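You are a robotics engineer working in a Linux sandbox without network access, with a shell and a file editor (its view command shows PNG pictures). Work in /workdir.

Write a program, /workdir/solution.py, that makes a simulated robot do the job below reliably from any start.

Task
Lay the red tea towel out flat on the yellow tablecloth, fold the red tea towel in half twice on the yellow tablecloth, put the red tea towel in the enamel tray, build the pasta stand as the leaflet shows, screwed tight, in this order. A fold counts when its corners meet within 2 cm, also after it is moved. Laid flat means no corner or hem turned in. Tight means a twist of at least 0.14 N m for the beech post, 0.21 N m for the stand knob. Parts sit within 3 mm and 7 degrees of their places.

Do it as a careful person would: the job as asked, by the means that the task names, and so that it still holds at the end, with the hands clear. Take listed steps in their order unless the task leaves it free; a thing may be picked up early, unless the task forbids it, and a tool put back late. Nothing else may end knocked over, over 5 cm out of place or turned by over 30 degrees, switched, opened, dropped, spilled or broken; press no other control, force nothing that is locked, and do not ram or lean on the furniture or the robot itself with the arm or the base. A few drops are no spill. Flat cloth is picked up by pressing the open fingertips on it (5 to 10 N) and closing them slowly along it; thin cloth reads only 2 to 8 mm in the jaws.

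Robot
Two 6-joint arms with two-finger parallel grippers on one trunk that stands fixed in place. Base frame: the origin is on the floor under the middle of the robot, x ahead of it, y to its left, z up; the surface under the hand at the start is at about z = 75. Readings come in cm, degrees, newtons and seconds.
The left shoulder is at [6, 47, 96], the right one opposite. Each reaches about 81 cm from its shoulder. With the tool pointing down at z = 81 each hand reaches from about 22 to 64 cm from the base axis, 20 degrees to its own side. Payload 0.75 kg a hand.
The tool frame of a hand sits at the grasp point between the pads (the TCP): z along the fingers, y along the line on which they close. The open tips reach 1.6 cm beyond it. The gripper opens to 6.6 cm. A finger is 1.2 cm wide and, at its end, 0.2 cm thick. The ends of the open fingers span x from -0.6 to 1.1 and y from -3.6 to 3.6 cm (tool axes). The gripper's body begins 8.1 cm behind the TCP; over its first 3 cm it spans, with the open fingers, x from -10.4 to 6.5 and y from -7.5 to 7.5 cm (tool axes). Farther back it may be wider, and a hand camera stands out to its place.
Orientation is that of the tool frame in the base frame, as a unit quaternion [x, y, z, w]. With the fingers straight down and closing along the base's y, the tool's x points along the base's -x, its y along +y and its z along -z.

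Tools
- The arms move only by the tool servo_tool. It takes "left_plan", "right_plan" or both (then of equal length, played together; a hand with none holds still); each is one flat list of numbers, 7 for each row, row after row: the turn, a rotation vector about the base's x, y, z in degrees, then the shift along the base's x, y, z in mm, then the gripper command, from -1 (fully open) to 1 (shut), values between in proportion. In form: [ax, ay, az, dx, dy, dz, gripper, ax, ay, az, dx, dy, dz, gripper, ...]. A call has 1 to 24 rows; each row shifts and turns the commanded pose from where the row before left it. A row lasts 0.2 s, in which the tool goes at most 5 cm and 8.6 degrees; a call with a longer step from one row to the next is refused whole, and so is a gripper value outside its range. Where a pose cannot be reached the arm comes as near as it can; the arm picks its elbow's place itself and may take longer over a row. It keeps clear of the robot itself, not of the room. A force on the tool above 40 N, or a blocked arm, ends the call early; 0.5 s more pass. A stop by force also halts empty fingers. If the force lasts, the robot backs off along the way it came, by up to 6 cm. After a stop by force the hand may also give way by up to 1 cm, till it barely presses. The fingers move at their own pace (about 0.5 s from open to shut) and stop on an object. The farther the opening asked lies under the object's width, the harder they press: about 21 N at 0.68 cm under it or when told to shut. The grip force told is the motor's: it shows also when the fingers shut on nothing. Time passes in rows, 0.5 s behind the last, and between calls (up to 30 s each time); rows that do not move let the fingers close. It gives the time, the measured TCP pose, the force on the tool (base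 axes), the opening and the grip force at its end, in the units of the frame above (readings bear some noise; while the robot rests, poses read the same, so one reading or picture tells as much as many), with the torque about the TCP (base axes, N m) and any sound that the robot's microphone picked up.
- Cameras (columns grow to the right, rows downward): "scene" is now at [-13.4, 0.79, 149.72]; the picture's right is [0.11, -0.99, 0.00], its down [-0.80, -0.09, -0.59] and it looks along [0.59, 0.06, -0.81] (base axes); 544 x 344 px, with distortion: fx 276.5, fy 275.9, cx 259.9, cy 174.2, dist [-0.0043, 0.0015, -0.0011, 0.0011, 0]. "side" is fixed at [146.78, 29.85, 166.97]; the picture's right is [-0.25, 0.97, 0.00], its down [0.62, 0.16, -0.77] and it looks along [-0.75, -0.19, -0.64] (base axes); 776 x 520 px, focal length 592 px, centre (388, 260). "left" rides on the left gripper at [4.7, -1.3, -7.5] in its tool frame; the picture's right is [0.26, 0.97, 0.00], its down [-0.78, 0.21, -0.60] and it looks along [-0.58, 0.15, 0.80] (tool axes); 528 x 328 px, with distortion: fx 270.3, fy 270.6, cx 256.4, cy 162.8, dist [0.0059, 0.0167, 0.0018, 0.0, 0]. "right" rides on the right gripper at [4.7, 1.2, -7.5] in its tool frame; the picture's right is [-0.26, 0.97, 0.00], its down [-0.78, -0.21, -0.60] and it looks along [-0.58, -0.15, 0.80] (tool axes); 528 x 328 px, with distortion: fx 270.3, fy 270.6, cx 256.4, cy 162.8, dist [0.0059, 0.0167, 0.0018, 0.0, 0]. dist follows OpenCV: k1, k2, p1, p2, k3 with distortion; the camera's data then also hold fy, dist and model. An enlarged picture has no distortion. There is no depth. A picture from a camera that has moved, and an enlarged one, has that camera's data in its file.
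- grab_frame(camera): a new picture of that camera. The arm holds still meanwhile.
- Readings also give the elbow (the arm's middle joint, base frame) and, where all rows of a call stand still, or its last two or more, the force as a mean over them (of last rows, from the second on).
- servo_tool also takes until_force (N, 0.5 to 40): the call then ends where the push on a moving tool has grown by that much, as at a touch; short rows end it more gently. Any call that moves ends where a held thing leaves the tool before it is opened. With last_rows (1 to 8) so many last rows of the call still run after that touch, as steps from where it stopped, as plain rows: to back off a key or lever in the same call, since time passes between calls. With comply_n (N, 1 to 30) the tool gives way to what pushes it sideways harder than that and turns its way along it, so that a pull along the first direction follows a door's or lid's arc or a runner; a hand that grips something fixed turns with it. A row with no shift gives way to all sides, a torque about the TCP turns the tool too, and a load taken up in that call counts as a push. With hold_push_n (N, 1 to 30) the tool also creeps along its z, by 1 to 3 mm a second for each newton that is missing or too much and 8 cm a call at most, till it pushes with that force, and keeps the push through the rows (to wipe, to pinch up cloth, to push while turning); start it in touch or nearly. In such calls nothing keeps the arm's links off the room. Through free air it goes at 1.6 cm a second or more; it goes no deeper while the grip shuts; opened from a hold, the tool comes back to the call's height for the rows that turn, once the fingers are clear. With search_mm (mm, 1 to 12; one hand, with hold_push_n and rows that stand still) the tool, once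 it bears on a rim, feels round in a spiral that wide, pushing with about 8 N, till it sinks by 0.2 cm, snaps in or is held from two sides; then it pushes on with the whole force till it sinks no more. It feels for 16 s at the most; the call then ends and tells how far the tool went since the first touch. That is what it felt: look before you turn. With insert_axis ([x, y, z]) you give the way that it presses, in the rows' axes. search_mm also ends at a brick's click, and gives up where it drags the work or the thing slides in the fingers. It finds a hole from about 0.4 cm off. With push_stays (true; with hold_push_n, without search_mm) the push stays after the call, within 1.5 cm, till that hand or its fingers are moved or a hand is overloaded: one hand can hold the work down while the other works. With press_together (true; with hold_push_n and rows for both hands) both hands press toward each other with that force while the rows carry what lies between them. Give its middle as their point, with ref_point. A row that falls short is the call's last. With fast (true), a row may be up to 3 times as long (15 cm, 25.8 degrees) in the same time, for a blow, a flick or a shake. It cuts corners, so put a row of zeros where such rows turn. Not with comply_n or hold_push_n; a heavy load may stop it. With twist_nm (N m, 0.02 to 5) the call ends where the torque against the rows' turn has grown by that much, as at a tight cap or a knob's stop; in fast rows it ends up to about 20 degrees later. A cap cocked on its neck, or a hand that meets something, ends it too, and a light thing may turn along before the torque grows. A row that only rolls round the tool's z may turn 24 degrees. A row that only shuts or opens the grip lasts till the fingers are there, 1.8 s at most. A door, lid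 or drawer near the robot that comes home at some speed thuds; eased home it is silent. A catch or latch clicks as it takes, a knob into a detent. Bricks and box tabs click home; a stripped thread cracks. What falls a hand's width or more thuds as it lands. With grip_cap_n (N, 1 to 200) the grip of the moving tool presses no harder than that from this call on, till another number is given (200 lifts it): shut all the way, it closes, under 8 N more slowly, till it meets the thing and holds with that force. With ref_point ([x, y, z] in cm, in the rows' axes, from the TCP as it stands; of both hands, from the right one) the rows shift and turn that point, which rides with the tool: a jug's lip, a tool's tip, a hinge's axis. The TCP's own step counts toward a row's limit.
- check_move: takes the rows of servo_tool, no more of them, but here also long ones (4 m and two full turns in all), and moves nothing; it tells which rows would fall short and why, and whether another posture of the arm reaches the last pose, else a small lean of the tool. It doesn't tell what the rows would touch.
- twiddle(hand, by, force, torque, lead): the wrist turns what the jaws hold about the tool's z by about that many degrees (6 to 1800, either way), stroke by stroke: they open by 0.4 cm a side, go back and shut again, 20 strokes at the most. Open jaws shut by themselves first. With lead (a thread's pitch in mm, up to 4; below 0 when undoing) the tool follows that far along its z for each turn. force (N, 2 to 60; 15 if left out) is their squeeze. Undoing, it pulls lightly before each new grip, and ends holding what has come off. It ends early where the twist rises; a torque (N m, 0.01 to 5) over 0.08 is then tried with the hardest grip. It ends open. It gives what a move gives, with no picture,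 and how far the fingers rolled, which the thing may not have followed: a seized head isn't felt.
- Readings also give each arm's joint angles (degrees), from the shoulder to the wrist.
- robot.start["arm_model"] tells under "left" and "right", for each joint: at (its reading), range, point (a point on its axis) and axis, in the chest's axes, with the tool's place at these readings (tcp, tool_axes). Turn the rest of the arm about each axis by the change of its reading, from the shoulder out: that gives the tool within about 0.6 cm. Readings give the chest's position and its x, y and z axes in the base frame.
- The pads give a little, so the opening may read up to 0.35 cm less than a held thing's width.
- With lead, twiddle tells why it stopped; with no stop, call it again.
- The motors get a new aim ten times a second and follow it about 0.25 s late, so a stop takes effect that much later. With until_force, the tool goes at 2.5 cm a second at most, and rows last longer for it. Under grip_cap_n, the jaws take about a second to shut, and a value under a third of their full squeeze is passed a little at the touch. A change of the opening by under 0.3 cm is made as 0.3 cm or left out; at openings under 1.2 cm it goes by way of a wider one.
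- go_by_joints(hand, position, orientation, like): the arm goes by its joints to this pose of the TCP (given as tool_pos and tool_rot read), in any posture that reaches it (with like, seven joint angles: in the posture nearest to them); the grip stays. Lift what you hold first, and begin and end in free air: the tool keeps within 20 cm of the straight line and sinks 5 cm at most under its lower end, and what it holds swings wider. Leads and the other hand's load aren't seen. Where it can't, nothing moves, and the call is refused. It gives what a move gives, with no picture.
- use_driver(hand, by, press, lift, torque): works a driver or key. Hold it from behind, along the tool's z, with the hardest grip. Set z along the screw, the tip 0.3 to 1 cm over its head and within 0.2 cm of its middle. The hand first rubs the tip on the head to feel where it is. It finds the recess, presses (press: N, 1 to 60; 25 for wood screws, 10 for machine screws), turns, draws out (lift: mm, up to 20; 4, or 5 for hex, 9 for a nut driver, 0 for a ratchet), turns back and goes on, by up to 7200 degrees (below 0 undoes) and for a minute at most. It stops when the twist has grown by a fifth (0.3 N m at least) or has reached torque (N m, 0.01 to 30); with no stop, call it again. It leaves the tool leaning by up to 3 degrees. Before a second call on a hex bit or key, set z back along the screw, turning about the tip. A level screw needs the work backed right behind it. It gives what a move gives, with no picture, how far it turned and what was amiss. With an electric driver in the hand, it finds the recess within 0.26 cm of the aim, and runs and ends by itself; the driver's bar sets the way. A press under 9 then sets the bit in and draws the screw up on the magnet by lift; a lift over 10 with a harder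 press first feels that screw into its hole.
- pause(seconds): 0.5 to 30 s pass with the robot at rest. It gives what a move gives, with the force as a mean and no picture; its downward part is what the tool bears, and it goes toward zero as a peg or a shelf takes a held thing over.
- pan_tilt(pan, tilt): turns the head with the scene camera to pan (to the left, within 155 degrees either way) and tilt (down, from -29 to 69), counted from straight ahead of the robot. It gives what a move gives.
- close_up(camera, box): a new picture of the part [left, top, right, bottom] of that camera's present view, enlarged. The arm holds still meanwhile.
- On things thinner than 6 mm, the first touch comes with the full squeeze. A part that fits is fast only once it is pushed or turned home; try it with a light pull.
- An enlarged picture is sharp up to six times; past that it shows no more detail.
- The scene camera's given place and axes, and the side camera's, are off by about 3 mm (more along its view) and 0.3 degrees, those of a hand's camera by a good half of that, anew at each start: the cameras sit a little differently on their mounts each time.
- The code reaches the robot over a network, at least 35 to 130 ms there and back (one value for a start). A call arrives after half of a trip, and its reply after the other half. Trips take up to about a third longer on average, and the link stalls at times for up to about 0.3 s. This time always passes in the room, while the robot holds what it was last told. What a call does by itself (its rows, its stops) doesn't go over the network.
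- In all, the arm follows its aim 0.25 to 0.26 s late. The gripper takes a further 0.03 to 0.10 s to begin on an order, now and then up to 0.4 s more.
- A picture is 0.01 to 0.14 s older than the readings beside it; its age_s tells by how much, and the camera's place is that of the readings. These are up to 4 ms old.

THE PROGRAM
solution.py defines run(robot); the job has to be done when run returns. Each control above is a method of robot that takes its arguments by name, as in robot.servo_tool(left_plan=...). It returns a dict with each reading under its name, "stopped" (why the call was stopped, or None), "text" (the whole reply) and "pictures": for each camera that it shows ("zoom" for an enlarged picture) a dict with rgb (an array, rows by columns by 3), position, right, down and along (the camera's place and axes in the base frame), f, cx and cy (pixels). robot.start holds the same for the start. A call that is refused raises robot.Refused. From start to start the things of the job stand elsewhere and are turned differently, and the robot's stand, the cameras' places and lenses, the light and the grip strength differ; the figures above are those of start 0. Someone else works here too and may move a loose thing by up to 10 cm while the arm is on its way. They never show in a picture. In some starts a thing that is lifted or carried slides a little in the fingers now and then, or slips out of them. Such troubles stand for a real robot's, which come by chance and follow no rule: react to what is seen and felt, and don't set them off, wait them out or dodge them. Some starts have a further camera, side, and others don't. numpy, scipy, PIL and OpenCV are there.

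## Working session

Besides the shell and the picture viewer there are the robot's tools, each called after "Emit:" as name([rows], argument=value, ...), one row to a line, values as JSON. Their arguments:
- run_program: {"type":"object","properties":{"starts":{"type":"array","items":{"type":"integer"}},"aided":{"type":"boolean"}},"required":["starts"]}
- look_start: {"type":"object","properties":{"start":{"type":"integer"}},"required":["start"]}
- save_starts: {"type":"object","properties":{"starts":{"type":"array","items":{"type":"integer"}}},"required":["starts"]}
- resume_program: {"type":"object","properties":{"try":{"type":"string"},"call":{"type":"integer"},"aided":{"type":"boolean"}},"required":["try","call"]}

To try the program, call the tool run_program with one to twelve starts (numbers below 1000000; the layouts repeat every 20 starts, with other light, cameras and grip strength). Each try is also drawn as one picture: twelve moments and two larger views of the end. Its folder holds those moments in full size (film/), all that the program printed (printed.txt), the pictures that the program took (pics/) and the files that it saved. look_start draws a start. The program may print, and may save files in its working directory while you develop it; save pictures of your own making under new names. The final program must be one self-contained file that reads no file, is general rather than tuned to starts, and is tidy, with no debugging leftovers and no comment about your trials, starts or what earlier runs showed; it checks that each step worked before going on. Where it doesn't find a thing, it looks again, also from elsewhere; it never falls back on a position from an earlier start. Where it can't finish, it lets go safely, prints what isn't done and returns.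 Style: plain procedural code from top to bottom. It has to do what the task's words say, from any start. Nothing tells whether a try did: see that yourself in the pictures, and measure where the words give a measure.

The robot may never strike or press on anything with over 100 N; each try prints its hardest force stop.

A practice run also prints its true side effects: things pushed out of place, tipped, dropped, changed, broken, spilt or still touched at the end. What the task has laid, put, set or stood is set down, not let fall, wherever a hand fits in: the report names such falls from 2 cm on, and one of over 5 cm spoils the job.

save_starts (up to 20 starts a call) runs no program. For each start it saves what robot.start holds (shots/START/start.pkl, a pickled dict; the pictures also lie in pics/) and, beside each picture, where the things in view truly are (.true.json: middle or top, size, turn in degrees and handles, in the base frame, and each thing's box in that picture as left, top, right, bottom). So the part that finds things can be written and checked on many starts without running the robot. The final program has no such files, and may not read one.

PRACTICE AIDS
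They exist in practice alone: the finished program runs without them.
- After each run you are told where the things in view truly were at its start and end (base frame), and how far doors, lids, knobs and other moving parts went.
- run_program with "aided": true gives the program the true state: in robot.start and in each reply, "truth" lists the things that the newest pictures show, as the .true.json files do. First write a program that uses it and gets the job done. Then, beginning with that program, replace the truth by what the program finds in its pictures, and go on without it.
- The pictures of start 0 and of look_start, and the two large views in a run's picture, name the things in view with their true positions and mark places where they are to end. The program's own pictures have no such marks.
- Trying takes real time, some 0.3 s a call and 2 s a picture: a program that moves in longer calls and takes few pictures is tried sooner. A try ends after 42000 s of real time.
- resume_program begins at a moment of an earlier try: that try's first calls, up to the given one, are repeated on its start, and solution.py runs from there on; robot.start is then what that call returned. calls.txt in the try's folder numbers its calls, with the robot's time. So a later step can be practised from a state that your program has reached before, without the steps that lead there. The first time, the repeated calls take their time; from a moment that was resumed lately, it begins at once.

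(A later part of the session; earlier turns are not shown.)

```bash
cd /workdir && cat src/vision.py src/parts.py
```

```text
# ---------------------------------------------------------------- pictures

def prepared(picture):
    pic = dict(picture)
    pic["eye"] = np.array(pic["position"], float)
    pic["axes"] = Rotation.from_matrix(np.array([pic["right"], pic["down"], pic["along"]], float).T).as_matrix()
    pic["size"] = vec(*pic["rgb"].shape[1::-1])
    return pic


def project(pic, points):
    """Pixel places (whole numbers are pixel middles) of points in the base frame."""
    c = (np.asarray(points, float) - pic["eye"]) @ pic["axes"]
    depth = np.maximum(c[..., 2], 0.5)
    x, y = c[..., 0] / depth, c[..., 1] / depth
    if pic.get("dist") is not None:
        k1, k2, p1, p2, k3 = pic["dist"]
        r2 = np.minimum(x * x + y * y, 4)
        s = 1 + r2 * (k1 + r2 * (k2 + r2 * k3))
        x, y = x * s + 2 * p1 * x * y + p2 * (r2 + 2 * x * x), y * s + p1 * (r2 + 2 * y * y) + 2 * p2 * x * y
    return np.stack([pic["cx"] - 0.5 + pic["f"] * x, pic["cy"] - 0.5 + pic.get("fy", pic["f"]) * y], -1)


def rays(pic, pixels):
    pixels = np.asarray(pixels, float)
    K = np.array([[pic["f"], 0, pic["cx"] - 0.5], [0, pic.get("fy", pic["f"]), pic["cy"] - 0.5], [0, 0, 1]])
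    dist = np.array(pic["dist"], float) if pic.get("dist") is not None else None
    xy = cv2.undistortPoints(pixels.reshape(-1, 1, 2), K, dist).reshape(pixels.shape)
    return unit(np.concatenate([xy, np.ones_like(xy[..., :1])], -1) @ pic["axes"].T)


def on_level(pic, pixels, z):
    """Where the lines of sight through pixels meet the height z."""
    d = rays(pic, pixels)
    return pic["eye"] + d * ((z - pic["eye"][2]) / d[..., 2:])


def sample(image, pixels):
    shape = pixels.shape[:-1]
    flat = pixels.reshape(shape[0], -1, 2).astype(np.float32)
    out = cv2.remap(image, flat[..., 0], flat[..., 1], cv2.INTER_LINEAR, borderMode=cv2.BORDER_REPLICATE)
    return out.reshape(shape + image.shape[2:])


def inside(pic, pixels, margin=0):
    return ((pixels >= margin) & (pixels <= pic["size"] - 1 - margin)).all(-1)


# ---------------------------------------------------------------- shapes and their edges

def across(axis):
    """Two unit vectors at right angles to axis and to each other."""
    u = unit(np.cross(axis, np.eye(3)[np.argmin(abs(axis))]))
    return u, np.cross(axis, u)


def drum(a, b, radius, rims=(1, 1), sides=True):
    """A cylinder from a to b; rims tells which of its ends show as edges."""
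    a, b = np.array(a, float), np.array(b, float)
    axis = unit(b - a)
    u, v = across(axis)
    angles = np.arange(16) * np.pi / 8
    normals = np.vstack([np.outer(np.cos(angles), u) + np.outer(np.sin(angles), v), axis, -axis])
    offsets = normals @ a + np.r_[np.full(16, radius * 0.97), norm(b - a), 0]
    return dict(circles=[(c, axis, radius) for c, shown in zip((a, b), rims) if shown],
                tubes=[(a, b, radius)] if sides else [], hull=(normals, offsets))


def ring(centre, axis, radius):
    return dict(circles=[(np.array(centre, float), np.array(axis, float), radius)])


def octagon(radius, low, high):
    """An upright eight-sided block; radius goes to the middle of its faces."""
    corners = np.array([heading(22.5 + 45 * k) for k in range(8)]) * radius / np.cos(np.pi / 8)
    lines = [(corners[k] + z * UP, corners[k - 1] + z * UP) for k in range(8) for z in (low, high)]
    lines += [(c + low * UP, c + high * UP) for c in corners]
    normals = np.array([heading(45 * k) for k in range(8)] + [UP, -UP])
    return dict(lines=lines, hull=(normals, np.r_[np.full(8, radius), high, -low]))


def block(corners):
    """The convex body round the corners; it only hides things."""
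    faces = np.unique(ConvexHull(corners).equations.round(6), axis=0)
    return dict(hull=(faces[:, :3], -faces[:, 3]))


def placed(shapes, p, R):
    """The shapes turned by R and shifted by p."""
    out = []
    for s in shapes:
        t = dict(circles=[(R @ c + p, R @ n, r) for c, n, r in s.get("circles", ())],
                 tubes=[(R @ a + p, R @ b + p, r) for a, b, r in s.get("tubes", ())],
                 lines=[(R @ a + p, R @ b + p) for a, b in s.get("lines", ())])
        if "hull" in s:
            normals = s["hull"][0] @ R.T
            t["hull"] = normals, s["hull"][1] + normals @ p
        out.append(t)
    return out


def hidden(points, eye, shapes):
    """Which points have one of the shapes between them and the eye."""
    out = np.zeros(len(points), bool)
    for s in shapes:
        if "hull" in s:
            normals, offsets = s["hull"]
            room = offsets - 0.015 - points @ normals.T
            speed = (eye - points) @ normals.T
            t = room / np.where(abs(speed) < 1e-9, 1e-9, speed)
            enter = np.where(speed < 0, t, 0).max(1).clip(0)
            leave = np.where(speed >= 0, t, 1).min(1).clip(None, 1)
            out |= enter < leave
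    return out


def edges(pic, shapes, covers=(), spacing=5):
    """Points on the visible edges of shapes, their pixels, and the edges' normals in the picture."""
    eye, points, ways = pic["eye"], [np.zeros((0, 3))], [np.zeros((0, 3))]

    def count(length, at):
        return int(np.clip(length * pic["f"] / max(norm(at - eye), 3) / spacing, 4, 120))

    for s in shapes:
        lines = list(s.get("lines", ()))
        for a, b, r in s.get("tubes", ()):
            axis = unit(b - a)
            toward = eye - a - axis * ((eye - a) @ axis)
            c = min(r / (norm(toward) + 1e-9), 1)
            for side in (-1, 1):
                offset = r * (c * unit(toward) + side * np.sqrt(1 - c * c) * np.cross(axis, unit(toward)))
                lines.append((a + offset, b + offset))
        for a, b in lines:
            n = count(norm(b - a), (a + b) / 2)
            points.append(a + np.outer((np.arange(n) + 0.5) / n, b - a))
            ways.append(np.tile(unit(b - a), (n, 1)))
        for c, axis, r in s.get("circles", ()):
            u, v = across(axis)
            angles = np.linspace(0, 2 * np.pi, max(16, count(6.3 * r, c)), endpoint=False)
            points.append(c + r * (np.outer(np.cos(angles), u) + np.outer(np.sin(angles), v)))
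            ways.append(np.outer(-np.sin(angles), u) + np.outer(np.cos(angles), v))
    points, ways = np.vstack(points), np.vstack(ways)
    pixels = project(pic, points)
    keep = inside(pic, pixels, 3) & ~hidden(points, eye, [*shapes, *covers, *pic.get("covers", ())])
    points, ways, pixels = points[keep], ways[keep], pixels[keep]
    along = unit(project(pic, points + 0.01 * ways) - pixels)
    return points, pixels, along[:, ::-1] * (1, -1)


def slopes(pic, blur=1.2):
    """The picture's colour gradients, in a scale that weighs dark and bright parts alike."""
    if ("slopes", blur) not in pic:
        rgb = np.sqrt(pic["rgb"].astype(np.float32) + 8)
        grey = rgb.mean(-1)
        layers = cv2.GaussianBlur(np.dstack([grey, 1.5 * (rgb[..., 0] - rgb[..., 1]), 1.2 * (rgb[..., 1] - rgb[..., 2])]), (0, 0), blur)
        pic["slopes", blur] = [cv2.Sobel(layers, cv2.CV_32F, *d, scale=blur / 8) for d in ((1, 0), (0, 1))]
    return pic["slopes", blur]


def edge_strength(pic, pixels, normals, blur=1.2):
    """How clearly an edge with the given normal runs through each pixel, from 0 to 1."""
    gx, gy = (sample(g, pixels) for g in slopes(pic, blur))
    nx, ny = normals[..., :1], normals[..., 1:]
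    through = np.linalg.norm(gx * nx + gy * ny, axis=-1)
    aside = np.linalg.norm(gy * nx - gx * ny, axis=-1)
    strength = np.maximum(through - 1.2 * aside, 0)
    return strength / (strength + 0.22), through


def best_shift(pic, pixels, normals, reach):
    """The shift of up to reach pixels that lays most of the given edge points on edges."""
    step = max(1.5, reach / 14)
    blur = max(1.2, round(step * 0.7))
    line = np.arange(-reach, reach + 0.1, step)
    shifts = np.stack(np.meshgrid(line, line), -1).reshape(-1, 2)
    every = slice(None, None, len(pixels) // 200 + 1)
    score = edge_strength(pic, shifts[:, None] + pixels[every], normals[None, every], blur)[0].mean(1)
    return shifts[np.argmax(score * (1 - 0.1 * (shifts ** 2).sum(1) / reach ** 2))], step


def fit(pics, shapes, p, R, loose, reach, covers=(), frame=LEVEL):
    """Moves the shapes from the pose p, R onto the edges in the pictures.

    loose gives how far off the pose may be along (cm) and about (degrees) the axes of frame, and
    reach how far to search (cm). Returns the pose, the share of the outline that was found, and how
    firmly the edges hold each of the six ways to move.
    """
    loose = np.array(loose, float) + 1e-4
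    p0, R0, x = np.array(p, float), R, np.zeros(6)
    reaches = [reach * pic["f"] / norm(p0 - pic["eye"]) for pic in pics]
    share, widths = 0.0, None
    for turn in range(10):
        p, R = p0 + frame @ x[:3], rot(frame @ x[3:]) @ R0
        now = placed(shapes, p, R)
        rows, gaps, weights, found = [], [], [], []
        for k, pic in enumerate(pics):
            points, pixels, normals = edges(pic, now, covers)
            if len(points) < 8:
                continue
            moves = [np.tile(a, (len(points), 1)) for a in frame.T] + [np.radians(np.cross(a, points - p)) for a in frame.T]
            rows.append(np.stack([((project(pic, points + 0.01 * m) - pixels) * normals).sum(1) * 100 for m in moves], 1))
            if turn == 0:
                shift, step = best_shift(pic, pixels, normals, max(reaches[k], 3))
                widths = max(widths or 0, 3 * step, min(reaches[k] / 3, 14))
                gaps.append(normals @ shift)
                weights.append(np.ones(len(points)))
                continue
            width = max(widths * 0.7 ** (turn - 1), 2.0)
            offsets = np.arange(-np.ceil(2 * width), np.ceil(2 * width) + 0.1, 0.5)
            strength, slope = edge_strength(pic, pixels[:, None] + offsets[:, None] * normals[:, None], normals[:, None])
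            peak = (slope >= np.roll(slope, 1, 1)) & (slope >= np.roll(slope, -1, 1))
            peak[:, [0, -1]] = False
            best = np.argmax(peak * strength * np.exp(-0.5 * (offsets / width) ** 2), 1)
            each = np.arange(len(points))
            a, b, c = (slope[each, np.clip(best + d, 0, len(offsets) - 1)] for d in (-1, 0, 1))
            gap = offsets[best] + 0.25 * np.clip((a - c) / (a - 2 * b + c - 1e-9), -1, 1)
            weight = (peak * strength)[each, best]
            gaps.append(gap)
            weights.append(weight ** 2 / (1 + (2 * gap / width) ** 2))
            found.append((weight > 0.25) & (abs(gap) < 2))
        if not rows:
            return p0, R0, 0.0, np.zeros((6, 6))
        A, gaps, weights = np.vstack(rows), np.concatenate(gaps), np.concatenate(weights) * 0.5
        prior, firmness = 1 / loose ** 2, A.T @ (A * weights[:, None])
        x += np.linalg.solve(firmness + np.diag(prior), A.T @ (weights * gaps) - prior * x)
        share = float(np.concatenate(found).mean()) if found else 0.0
    return p0 + frame @ x[:3], rot(frame @ x[3:]) @ R0, share, firmness


# ---------------------------------------------------------------- the hands as the cameras see them

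def finger_edges(opening):
    lines = []
    for side in (-1, 1):
        near, far, root, outer, back = (vec(x, side * (opening / 2 + y), z) for x, y, z in (
            (0.84, 0, 1.6), (-0.13, 0, 1.6), (-1.76, 0.45, -3), (0.84, 0.17, 1.6), (1.41, 1.4, -1.2)))
        lines += [(near + 0.15 * (far - near), far + 0.15 * (near - far)),
                  (far + 0.06 * (root - far), root), (outer + 0.06 * (back - outer), back)]
    return [dict(lines=lines)]


def finger_bodies(opening):
    bodies = []
    for side in (-1, 1):
        for corners in ([(0.95, -0.08, 1.72), (-0.25, -0.08, 1.72), (0.95, 0.3, 1.72), (-0.25, 0.3, 1.72), (2.2, 0.1, -3),
                         (1.9, 2.4, -3), (-1.9, 0.35, -3), (-1.9, 2.4, -3), (-3.0, 0.6, -6.2), (-3.0, 3, -6.2), (0, 0.6, -6.2)],
                        [(x, y, z) for y in (0.45, 2.6) for x, z in ((1.6, -2.5), (2.6, -3.8), (2.9, -4.6), (2.7, -5.6), (1.6, -7), (-1, -7))]):
            bodies.append(block([(x, side * (opening / 2 + y), z) for x, y, z in corners]))
    return bodies


def box_corners(xs, ys, zs):
    return [(x, y, z) for x in xs for y in ys for z in zs]


def hand_bodies(hand):
    """What of a hand and its forearm may hide things from another camera."""
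    p, R = pose(hand)
    elbow = vec(*S["reply"][hand + "_elbow"])
    bodies = finger_bodies(S["opening"][hand]) + [
        block(box_corners((-3, 3), (-7.7, 7.7), (-10, -7))), block(box_corners((-3.5, 3.5), (-3.5, 3.5), (-23, -9))),
        block(box_corners((-10.8, -3), (-2.6, 2.6), (-14, -7.5))), block(box_corners((3, 6.6), (-2.6, 2.6), (-10, -6.8)))]
    arm = [drum(p - 20 * R[:, 2], elbow, 4, (0, 0), False), drum(elbow, shoulder(hand), 4, (0, 0), False)]
    return placed(bodies, p, R) + arm


def mount_cameras(start):
    """Where each hand camera sits on its tool: as it is told, and as it is, judged by the fingers that it shows."""
    for hand in HANDS:
        pic = prepared(start["pictures"][hand])
        p, R, _ = forward(hand, S["q"][hand])
        told = R.T @ (pic["eye"] - p), R.T @ pic["axes"]
        S["mount"][hand] = dict(told=told, eye=told[0], axes=told[1], tries=[])
        S["lens"][hand] = pic
    S["lens"]["scene"] = prepared(start["pictures"]["scene"])


def check_mount(hand, pic):
    """Corrects the camera's place on the tool by where the open fingers lie in its picture."""
    mount = S["mount"][hand]
    view = dict(pic, eye=mount["told"][0], axes=mount["axes"], covers=())
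    off, _, share, _ = fit([view], finger_edges(S["opening"][hand]), ORIGIN, LEVEL, (0.3, 0.3, 0.3, 0, 0, 0), 0.7)
    if share > 0.75:
        mount["tries"].append(mount["told"][0] - off)
        mount["eye"] = np.median(mount["tries"], 0)


def aimed(camera, picture):
    """A picture with its camera where that really is, and with the hands that may hide things in it."""
    pic = prepared(picture)
    if camera == "scene":
        pic["covers"] = hand_bodies("left") + hand_bodies("right")
        return pic
    mount = S["mount"][camera]
    R = pic["axes"] @ mount["told"][1].T
    pic["q"] = inverse(camera, pic["eye"] - R @ mount["told"][0], R, S["q"][camera], forward)[0]
    pic["hand"], pic["opening"], pic["others"] = camera, S["opening"][camera], hand_bodies(other(camera))
    return mounted(pic)


def mounted(pic):
    """Sets a hand camera's picture where the arm model puts that camera."""
    mount, (p, R, _) = S["mount"][pic["hand"]], actual(pic["hand"], pic["q"])
    pic["eye"], pic["axes"] = p + R @ mount["eye"], R @ mount["axes"]
    pic["covers"] = placed(finger_bodies(pic["opening"]), p, R) + pic["others"]
    return pic


def other(hand):
    return HANDS[1 - HANDS.index(hand)]


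def whole_view(camera):
    """The camera's whole view as it stands now, without taking a picture."""
    if camera == "scene":
        return S["lens"]["scene"]
    p, R = pose(camera)
    return dict(S["lens"][camera], eye=p + R @ S["mount"][camera]["eye"], axes=R @ S["mount"][camera]["axes"])


def look(camera, points=None, margin=1.0):
    """A new picture; with points, enlarged to show them and margin cm round them."""
    if points is not None:
        view, points = whole_view(camera), np.atleast_2d(points)
        pixels = project(view, points)
        room = margin * view["f"] / norm(points.mean(0) - view["eye"])
        low, high = np.maximum(pixels.min(0) - room, 0), np.minimum(pixels.max(0) + room, view["size"])
        share = max(((high - low) / view["size"]).max(), 1 / 6)
        if share < 0.85:
            size = share * view["size"]
            corner = np.clip((low + high - size) / 2, 0, view["size"] - size)
            box = [int(v) for v in np.r_[corner, corner + size].round()]
            return aimed(camera, call("close_up", camera=camera, box=box)["pictures"]["zoom"])
    return aimed(camera, call("grab_frame", camera=camera)["pictures"][camera])


def point_head(pan, tilt):
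    call("pan_tilt", pan=pan, tilt=tilt)
    S["lens"]["scene"] = prepared(call("grab_frame", camera="scene")["pictures"]["scene"])


def viewpoint(hand, target, yaw, lean, distance, slant=22):
    """The tool pose from which the hand camera has target at that distance, clear of the fingers."""
    R = tool(yaw, lean)
    eye = S["mount"][hand]["eye"]
    way = unit(vec(-np.tan(np.radians(slant)), -eye[1] / 9, 1))
    return target - R @ (eye + distance * way), R


def park(*hands, height=TABLE + 20):
    """Takes hands up and out of the scene camera's way."""
    sides = {hand: np.sign(shoulder(hand)[1]) for hand in hands or HANDS}
    travel({hand: (shoulder(hand) + vec(25, 8 * side, 9), tool(15 * side)) for hand, side in sides.items()}, height)


# ---------------------------------------------------------------- the parts of the stand

def stack(*pieces):
    """Cylinders on the z axis, each as (from, to, radius, rims)."""
    return [drum(low * UP, high * UP, radius, rims) for low, high, radius, rims in pieces]


FACE = 2.95  # from the middle of the hub to its faces
# Each part has its own z along its axis, and its origin at its lower end (a rod: in its middle).
SHAPES = dict(
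    foot=stack((0.05, 1.9, 6.5, (1, 1)), (2.0, 3.35, 0.4, (1, 0))),
    hub=[octagon(FACE, 0, 2.2), ring(2.2 * UP, UP, 0.61)] + [ring(FACE * heading(45 * k) + 1.1 * UP, heading(45 * k), 0.49) for k in range(8)],
    washer=stack((0, 0.4, 1.3, (1, 1))) + [ring(0.4 * UP, UP, 0.35)],
    knob=stack((0, 1.2, 0.98, (1, 0)), (1.65, 2.55, 1.49, (1, 1))),
    post=stack((0, 20, 1.1, (1, 1)), (20, 22.1, 0.6, (0, 1)), (22.1, 23.7, 0.27, (0, 1))),
    rod=stack((-7.1, 7.1, 0.5, (1, 1))))
LYING = ("post", "rod")
BEYOND = dict(post=stack((-4, -0.3, 1.1, (0, 0)), (20.3, 24, 1.1, (0, 0))),  # where the sides of a long part must have ended
              rod=stack((-10.5, -7.6, 0.5, (0, 0)), (7.6, 10.5, 0.5, (0, 0))))
SPOTS = dict(  # points on each part whose colour tells it from other things
    foot=[4 * heading(45 * k) + 2 * UP for k in range(8)], hub=[1.7 * heading(45 * k) + 2.2 * UP for k in range(8)],
    washer=[0.85 * heading(45 * k) + 0.4 * UP for k in range(8)], knob=[0.9 * heading(45 * k) + 2.3 * UP for k in range(8)],
    post=[z * UP for z in range(2, 18, 2)], rod=[z * UP for z in np.linspace(-6, 6, 8)])
CLEAR = dict(foot=0.62, hub=0.55, washer=0.72, knob=0.68, post=0.66, rod=0.72)  # the share of its outline that a part has to show
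USUAL = dict(foot=0.9, hub=0.9, washer=1.7, knob=0.9, post=2.7, rod=2.1)  # height of the origin over the table as the kit is laid out


def lying(yaw):
    """The axes of a part that lies level and points toward yaw."""
    return rot(yaw * UP) @ rot((0, 90, 0))


def extent(kind, p, R):
    """Points that span the part."""
    return np.array([c + r * side * a for s in placed(SHAPES[kind], p, R) for c, n, r in s["circles"] for a in across(n) for side in (-1, 1)])


def top_view(pic, z, cell, area):
    """The picture laid on the level z: its rows run along x and its columns along y. Also the places and which of them it shows."""
    x, y = np.meshgrid(np.arange(*area[0], cell), np.arange(*area[1], cell), indexing="ij")
    points = np.dstack([x, y, np.full_like(x, z)])
    pixels = project(pic, points)
    return sample(pic["rgb"], pixels), points, inside(pic, pixels, 1)


def seen_area(pic, z):
    corners = on_level(pic, np.array([(0, 0), (1, 0), (0, 1), (1, 1)]) * pic["size"], z)
    return [(max(corners[:, k].min(), low), min(corners[:, k].max(), high)) for k, (low, high) in enumerate(((15, 80), (-50, 78)))]


def candidates(pic, kind, count):
    """The poses of a part whose outlines fit the picture's edges best."""
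    z, cell = TABLE + USUAL[kind], dict(post=0.25, foot=0.25, rod=0.17).get(kind, 0.14)
    level = z + SPOTS[kind][0][2] * (kind not in LYING)
    rgb, points, shown = top_view(pic, level, cell, seen_area(pic, level))
    gx, gy = slopes(dict(rgb=rgb), 1.3)
    field = ((gy + 1j * gx) ** 2).sum(-1) * shown
    field /= abs(field) + 0.04
    middle = at_height(points[shown].mean(0), z)
    poses = dict(post=[lying(a) for a in range(0, 360, 3)], rod=[lying(a) for a in range(0, 180, 3)],
                 hub=[rot(a * UP) for a in (0, 15, 30)]).get(kind, [LEVEL])
    size = [cv2.getOptimalDFTSize(n + 180) for n in field.shape]
    spectrum, best, which = fft.fft2(field.astype(np.complex64), size), np.zeros(field.shape), np.zeros(field.shape, int)
    for k, R in enumerate(poses):
        pattern, total = np.zeros(size, np.complex64), None
        for shapes, weight in ((SHAPES[kind], 1), (BEYOND.get(kind, ()), -1)):
            _, pixels, normals = edges(dict(pic, covers=()), placed(shapes, middle, R), spacing=1.5)
            if len(pixels):
                at, total = on_level(pic, pixels, level), total or len(pixels)
                along = unit(on_level(pic, pixels + normals[:, ::-1] * (0.1, -0.1), level) - at)
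                cells = tuple(np.round((at - middle)[:, :2] / cell).astype(int).T)
                np.add.at(pattern, cells, -weight * (along[:, 0] + 1j * along[:, 1]) ** 2 / total)
        score = fft.ifft2(spectrum * fft.fft2(pattern).conj()).real[:field.shape[0], :field.shape[1]]
        which[score > best] = k
        best = np.maximum(best, score)
    found = []
    rows, columns = np.nonzero((best == cv2.dilate(best, np.ones((9, 9)))) & (best > 0.15))
    for k in np.argsort(-best[rows, columns])[:400]:
        p, R = at_height(points[rows[k], columns[k]], z), poses[which[rows[k], columns[k]]]
        if len(found) < count and not any(overlap(kind, (p, R), f) for f in found) and right_colour(pic, kind, p, R):
            found.append((p, R, best[rows[k], columns[k]]))
    return [f for f in found if inside(pic, project(pic, extent(kind, *f[:2]))).all()]


def overlap(kind, a, b):
    gap = a[0] - b[0]
    if kind in LYING:
        return abs(gap @ a[1][:, 2]) < 12 and norm(np.cross(gap, a[1][:, 2])) < 1.6 or norm(gap) < 2
    return norm(gap) < 2


def colour(pic, kind, p, R):
    """Of the points on a part: brightness, and green and blue as shares of red."""
    pixels = project(pic, p + np.array(SPOTS[kind]) @ R.T)
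    r, g, b = sample(pic["rgb"], pixels[:, None])[:, 0].T + 5.0
    return r, g / r, b / r


def right_colour(pic, kind, p, R):
    bright, green, blue = (np.median(c) for c in colour(pic, kind, p, R))
    if kind == "knob":
        return np.sort(colour(pic, kind, p, R)[1])[-3] < 0.7 and blue > 0.6 * green
    if kind in LYING:
        return bright > 110 and 0.66 < green < 1.02 and blue < 0.93 * green
    if kind == "foot":
        return bright > 120 and blue > 0.75
    hole = project(pic, p + np.array([0.15 * heading(90 * k) * k / 2 + SPOTS[kind][0][2] * UP for k in range(5)]) @ R.T)
    return green > 0.6 and sample(pic["rgb"], hole[:, None])[..., 0].min() < 0.62 * bright


def refine(pics, kind, p, R, reach=0.5, sink=0.0, covers=()):
    """The pose of a part that stands or lies level, from pictures, and the share of its outline found."""
    spin = dict(hub=10, post=4, rod=5).get(kind, 0)
    return fit(pics, SHAPES[kind], p, R, (1, 1, sink, 0, 0, spin), reach, covers)[:3]


def search(pics, kind, count=1, taken=()):
    """Finds up to count parts of a kind in pictures of the scene camera, and checks each in a close-up."""
    hopes = sorted((c for pic in pics for c in candidates(pic, kind, count + len(taken) + 4)), key=lambda c: -c[2])
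    found, tried, views = [], list(taken), []
    for p, R, _ in hopes:
        if len(found) == count or len(tried) > len(taken) + count + 3 or any(overlap(kind, (p, R), t) for t in tried):
            continue
        tried.append((p, R))
        points = extent(kind, p, R)
        view = next((v for v in views if inside(v, project(v, points), 8).all()), None) or look("scene", points, 3)
        views.append(view)
        p, R, share = refine([view], kind, p, R)
        if share > CLEAR[kind] and right_colour(view, kind, p, R):
            found.append((p, R))
    return found


def shapes_of(name):
    """The foot goes with all that is built on it."""
    return SHAPES[kind_of(name)] + (S["built"] if name == "foot" else [])


def known_shapes(but=None):
    return [s for name, (p, R) in S["parts"].items() if name != but for s in placed(shapes_of(name), p, R)]


def kind_of(name):
    return name.split()[0]


# ---------------------------------------------------------------- finding the arms' errors

def sight(pic, reach):
    """Notes where the known parts put the camera of a hand's picture."""
    centre = np.mean([p for p, _ in S["parts"].values()], 0)
    shapes, tries = placed(known_shapes(), -centre, LEVEL), []
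    for roll in (0, -2.5, 2.5, -5, 5)[:5 if reach > 1.5 else 1]:
        tries.append(fit([pic], shapes, centre, rot(roll * pic["axes"][:, 2]), (1, 1, 1, 4, 4, 4), reach))
    p, R, share, firmness = fit([pic], shapes, *max(tries, key=lambda t: t[2])[:2], (2, 2, 2, 6, 6, 6), 0.2)
    values, vectors = np.linalg.eigh(firmness)
    weight = vectors * np.sqrt(1 / (1 / np.maximum(values, 1e-6) + 0.06 ** 2))
    pic["sight"] = (R.T @ (pic["eye"] - p) + centre, R.T @ pic["axes"], centre, weight) if share > 0.5 else None
    return share


def solve_errors(hand):
    """The errors of an arm that explain best where its camera was seen to be."""
    mount = S["mount"][hand]
    likely = vec(0.7, 1, 1, 2, 2, 2, 0.6, 0.6, 0.6, 0.4, 0.4, 0.6, 0.6, 0.6)

    def misfit(errors):
        out = [errors / likely]
        for pic in S["sights"][hand]:
            if pic["sight"]:
                eye, axes, centre, weight = pic["sight"]
                p, R, _ = actual(hand, pic["q"], errors)
                turn = R @ mount["axes"] @ axes.T
                out.append(np.r_[turn @ (centre - eye) + p + R @ mount["eye"] - centre, rotvec(turn)] @ weight)
        return np.concatenate(out)

    result = least_squares(misfit, S["errors"][hand], loss="soft_l1", f_scale=2)
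    S["errors"][hand] = result.x
    return result.fun[14:]


def calibrate(hand, views):
    """Looks at the known parts from several postures and works out the arm's errors."""
    centre = np.mean([p for p, _ in S["parts"].values()], 0)
    for dx, dy, yaw, lean, distance in views:
        p, R = viewpoint(hand, centre + vec(dx, dy, 0), yaw, lean, distance)
        p = drawn_in(hand, p, R)
        if posture(hand, p, R) is not None:
            travel({hand: (p, R)}, step=4.0)
            pic = look(hand)
            check_mount(hand, pic)
            sure = sum(bool(old["sight"]) for old in S["sights"][hand]) > 1
            sight(mounted(pic), 1.2 if sure else 2.5)
            S["sights"][hand].append(pic)
            solve_errors(hand)
    for pic in S["sights"][hand]:
        sight(mounted(pic), 0.6)
    return solve_errors(hand)


HEAD = 8, 50  # pan and tilt from which the scene camera sees the whole work area


def table_views():
    """Pictures of the scene camera that cover the whole work area."""
    return [look("scene", box_corners((22, 70), ys, (TABLE,))) for ys in ((-44, 16), (6, 66))]


def survey():
    """Finds all parts of the stand."""
    park()
    point_head(*HEAD)
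    views, S["parts"] = table_views(), {}
    for kind in SHAPES:
        for k, found in enumerate(search(views, kind, 8 if kind == "rod" else 1)):
            S["parts"][f"rod {k}" if kind == "rod" else kind] = found


VIEWS = dict(right=((3, 0, 0, 0, 25), (3, 2, 95, 0, 25), (3, 10, 50, 30, 30), (0, -6, -35, 10, 22), (5, -2, 130, 0, 23), (5, 0, -60, -10, 27), (0, 10, 75, 40, 28)),
             left=((3, 10, -50, 0, 24), (3, 10, -120, 5, 26), (0, 8, -80, 30, 34), (3, 13, 5, 0, 25), (3, 10, -40, 30, 30), (3, 14, -90, 0, 27), (3, 14, -165, 0, 25)))
```

```bash
cd /workdir && cat src/dev.py src/x.py tmp/dry.py tmp/d1.py build.py mk.sh lg.sh src/s1.py src/s9.py
```

```text
import pickle, base64, zlib, traceback, time
np.set_printoptions(precision=2, suppress=True, linewidth=200)
T0 = time.time()
def log(*a):
    with open('log.txt', 'a') as f:
        print(f"[{S.get('reply', {}).get('time_s', 0):.0f}#{S.get('calls', 0)} {time.time()-T0:.0f}]", *[round(x, 2) if isinstance(x, float) else x for x in a], file=f)
def lean_copy(x):
    if isinstance(x, dict):
        return {k: lean_copy(v) for k, v in x.items() if k not in ('robot', 'pictures', 'truth') and not isinstance(k, tuple) and not (k == 'rgb' and 'eye' in x)}
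    if isinstance(x, list): return [lean_copy(v) for v in x]
    return x
def checkpoint(name):
    pickle.dump(lean_copy(S), open(f'cp_{name}.pkl', 'wb')); log('checkpoint', name)
def dump(name, x):
    pickle.dump(x, open(name + '.pkl', 'wb'))
def call(name, **args):
    r = track(note(getattr(S["robot"], name)(**args)), args)
    S['calls'] = S.get('calls', 0) + 1
    if 'truth' in r: S['truth'] = r['truth']
    if r.get('stopped'): log('  stopped:', name, str(r['stopped'])[:150])
    return r
def truth(name=None):
    t = S['truth']; t = t['things'] if isinstance(t, dict) else t
    return t if name is None else next((o for o in t if name in o['name']), None)
def resume(robot):
    if not STATE: return False
    S.clear(); S.update(pickle.loads(zlib.decompress(base64.b64decode(STATE)))); S['robot'] = robot
    S.setdefault('held', {}); S.setdefault('built', []); S.setdefault('filled', []); S.setdefault('strays', set()); S.setdefault('aim', {h: forward(h, S['q'][h] + S['slack'][h])[1] for h in HANDS})
    return True
def keep(name, pic):
    dump(f"pic_{S['calls']:04d}_{name}", {k: v for k, v in pic.items() if not isinstance(k, tuple)})
    return pic
_look = look
def look(camera, *a, **k):
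    return keep(camera, _look(camera, *a, **k))
_follow = follow
def follow(ways, *a, **k):
    before = {h: (S['q'][h].copy(), S['slack'][h].copy()) for h in ways}
    r = _follow(ways, *a, **k)
    with open('moves.pkl', 'ab') as f:
        pickle.dump((S['calls'], before, {h: np.array(w) for h, w in ways.items()}, {h: (S['q'][h], S['slack'][h], S['force'][h], r[h + '_moment']) for h in ways}, k), f)
    return r
def text2(r):
    for l in r['text'].split('\n'):
        if any(k in l.lower() for k in ('sound', 'click', 'crack', 'thud', 'heard')): log('   |', l[:200])
def begin(robot, hands=HANDS):
    if resume(robot): return
    setup(robot); mount_cameras(robot.start); survey()
    log({k: v[0] for k, v in S['parts'].items()})
    for hand in hands:
        r = calibrate(hand, VIEWS[hand]); log(hand, len(r) // 6, S['errors'][hand], float(np.sqrt((r ** 2).mean())))
        park(hand)
    checkpoint('cal')
OFF = vec(0.4, 0.25, 0)
def tc():
    t = truth('tea towel'); c = np.array(t['own_corners'])[[1, 2, 3, 0]] + OFF
    return c
def tw(name, side=False, **a):
    m = see_towel(**a); keep(name, m['pic'])
    t = truth('tea towel'); log(name, t and (tc().round(1).ravel(), t['lies_open'], t['top_z']), 'seen', m['corners'][:, :2].ravel().round(1), m['towel'].sum() * CELL ** 2)
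    if side: sv(name)
    return m
def sv(name):
    if 'side' in S['robot'].start.get('pictures', {'side': 1}) or 1:
        try: dump(f"pic_{S['calls']+1:04d}_{name}_s", call('close_up', camera='side', box=[330, 130, 690, 371])['pictures']['zoom']['rgb'])
        except Exception as e: log(e)
def hs(name=''):
    log('   ', name, *[f"{h} {tips(h).round(1)} t{np.degrees(pose(h)[1][2, 1]):.2f} o{S['opening'][h]} F{S['force'][h].round(1)}" for h in S.get('hs', HANDS)])
def fresh(robot):
    old = pickle.loads(zlib.decompress(base64.b64decode(STATE)))
    setup(robot); mount_cameras(robot.start)
    for k in ('errors', 'mount', 'parts'): S[k] = old[k]
    follow(lines({'left': [(shoulder('left') + vec(27, 12, 3), tool(20))], 'right': [(shoulder('right') + vec(22, 33, 3), tool(50))]}, 4.5)); point_head(8, 50)
def again(robot, calls):
    # resume at any call: calibration from the stored state, readings from robot.start
    resume(robot); note(robot.start); S['calls'] = calls
    for h in HANDS:
        S['slack'][h] = np.zeros(6); S['grip'][h] = 0 if S['opening'][h] < 1.5 else S['opening'][h]
def tp(name):
    if name == 'rod':
        h = truth('hub'); rods = [o for o in S['truth'] if 'rod' in o['name'] and o['centre'][2] > 80]
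        return h and log('   rods', *[f"{bearing(vec(*o['centre']) - h['centre']):.0f}:{ROD + FACE - apart(o['centre'], h['centre']):.2f}/{o['tilt']}" for o in rods])
    for o in S['truth']:
        if name in o['name']: log('   true', o['name'], np.array(o['centre']) + OFF, {k: v for k, v in o.items() if k not in ('name', 'centre', 'size', 'box')})
def sz(name, p, r=15):
    try:
        c = prepared(call('grab_frame', camera='side')['pictures']['side']) if 'side' not in S['lens'] else S['lens']['side']
        S['lens']['side'] = c; u = project(c, p); w = max(r * c['f'] / norm(p - c['eye']), 44)
        dump(f"pic_{S['calls']+1:04d}_{name}_s", call('close_up', camera='side', box=[int(u[0] - 1.49 * w), int(u[1] - w), int(u[0] + 1.49 * w), int(u[1] + w)])['pictures']['zoom']['rgb'])
    except Exception as e: log(e)
def text(r): log('   |', ' '.join(l for l in r['text'].split('\n') if not any(k in l for k in ('_tool_', 'elbow', 'joint', 'chest', 'head pan', 'time_s', 'right_')))[:600])
# dry run of solution.py against a kinematic stand-in (reach check only)
import sys,pickle,numpy as np,os
os.chdir('/tmp');ns={};exec(compile(open('/workdir/solution.py').read(),'s','exec'),ns)
st=pickle.load(open('/workdir/shots/0/start.pkl','rb'))
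class R: start=st
ns['setup'](R);ns['mount_cameras'](st)
S=ns['S'];old=pickle.load(open('/workdir/runs/011_start0/cp_cal.pkl','rb'))
for k in ('errors','mount','parts'): S[k]=old[k]
VERB=1
def follow_(ways,openings=None,rest=1,free=True,**o):
    for h,w in ways.items():
        w=np.array([S['q'][h],*w]);S['q'][h]=w[-1]
        if len(w)>4 and VERB:print(h,len(w),'maxstep',abs(np.diff(w,axis=0)).max().round(0),'lo',w.min(0).round(0),'hi',w.max(0).round(0),ns['tips'](h).round(1))
    return dict(stopped=None)
ns['follow']=follow_
for k in ('log','hs','sz','sv','tp','checkpoint','text','look'): ns[k]=lambda *a,**k:None
for k in ('spot','see_held','gauge','spot_stand'): ns[k]=lambda *a,**k:True
ns['rod_end']=lambda *a:0
ns['call']=lambda *a,**k:dict(stopped=None)
def roll_(hand,by,*a,**k):
    S['q'][hand]=S['q'][hand]-np.r_[np.zeros(5),by];return by,'twist_nm' in k
ns['roll']=roll_
def grip_(hand,o,**k):
    S['opening'][hand]=ns['WIDTH'][ns['kind_of'](S['held'][hand][0])]-.15 if hand in S['held'] else 3;return S['opening'][hand]
ns['grip']=grip_
globals().update(ns)
ns['bias']=ns['text2']=lambda *a,**k:dict(stopped=None)
globals().update(ns)
exec(open('/workdir/tmp/dry.py').read())
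VERB=1;run(R);print(S['q'])
import sys,zlib,base64,pickle
# build.py exp [checkpoint.pkl]
parts=['core','vision','parts','cloth','towel','stand','main']
import os
s=''.join(open(f'src/{p}.py').read() for p in parts if os.path.exists(f'src/{p}.py'))
if len(sys.argv)>1:
    st=''
    if len(sys.argv)>2:
        raw=open(sys.argv[2],'rb').read();st=base64.b64encode(zlib.compress(raw)).decode();print('call',pickle.loads(raw)['calls'])
    s+=open('src/dev.py').read()+f'STATE={st!r}\n'+open(f'src/{sys.argv[1]}.py').read()
open('solution.py','w').write(s);compile(s,'solution.py','exec')
#!/bin/sh
# mk.sh EXP [cp]: x.py + exp
cat src/x.py src/$1.py > src/_e.py && python3 build.py _e ${2:-runs/011_start0/cp_cal.pkl}
#!/bin/sh
r=${3:-$(ls -d runs/* | tail -1)}; date +%H:%M; echo $r; sed -e 's/  */ /g' -e "s/'foot_top_z'/z/" -e "s/'yaw': //" -e "s/'tilt': /t/" -e 's/true [a-z]* /T/' -e 's/stopped: servo_tool stopped in/STOP/' -e 's/; the commanded.*//' -e 's/\[ /[/g' -e 's/ \]/]/g' -e 's/^\[\([0-9]*\)#\([0-9]*\) [0-9]*\]/\1#\2/' $r/log.txt | grep -v "${1:-zzzz}" | cut -c1-${2:-170}; grep -A12 Traceback $r/printed.txt | tail -5

def run(robot):
    fresh(robot); S['held'] = {}
    m = see_towel(); tray = tray_in(m['pic']); c = places(np.argwhere(m['towel']).mean(0))
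    hover({'left': fingertips('left', c, 1.2, -30)}, OPEN); press({'left': 0}, 7); close_along({'left': ORIGIN}, 7); hs('p')
    t = tray[0]
    carry({'left': [fingertips('left', p, h, -10) for p, h in ((c, 5), (c, 27), (t, 27), (t, 4))]}, 3.5); let_go('left'); rise(['left'], TABLE + 15)
    checkpoint('towel')
    move_foot(vec(43, 20.5, TABLE)); aside('left'); sz('foot', vec(43, 20, 78)); tp('foot'); log(S['parts']['foot'][0]); checkpoint('foot')
    fetch_post(); sz('post', vec(38, 5, 98), 25); tp('post'); checkpoint('handed')
    f = S['parts']['foot'][0]; R = tool(outward('left', f))
    travel({'left': holding_at('left', f + 5 * UP, R)}, TABLE + 28, 3)
    fit_held('left', ['left', 'scene'], (0.3, 0.3, 0.3, 2, 2, 0.1)); spot('left', 'foot'); sz('over', f + 10 * UP, 20); tp('post'); log(held_pose('left')[0]); checkpoint('over')

def run(robot):
    resume(robot); way = outward('right', foot()); mouth, inward = socket(way); S['hs'] = ['left']
    aim_rod(mouth - 4.5 * inward, inward, step=1.2)
    insert_rod(way)
    for k, by in enumerate((90, 90, 90, 45)):
        turn_stand(by + wrap(bearing(S['parts']['foot'][1][:, 0]) - way, 45)); hold_stand(way); tp('rod'); tp('hub'); checkpoint('t%d' % k)
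        fetch_rod(min((n for n in S['parts'] if 'rod' in n), key=lambda n: S['parts'][n][0][1]), way)
        insert_rod(way)
    checkpoint('r5')
```

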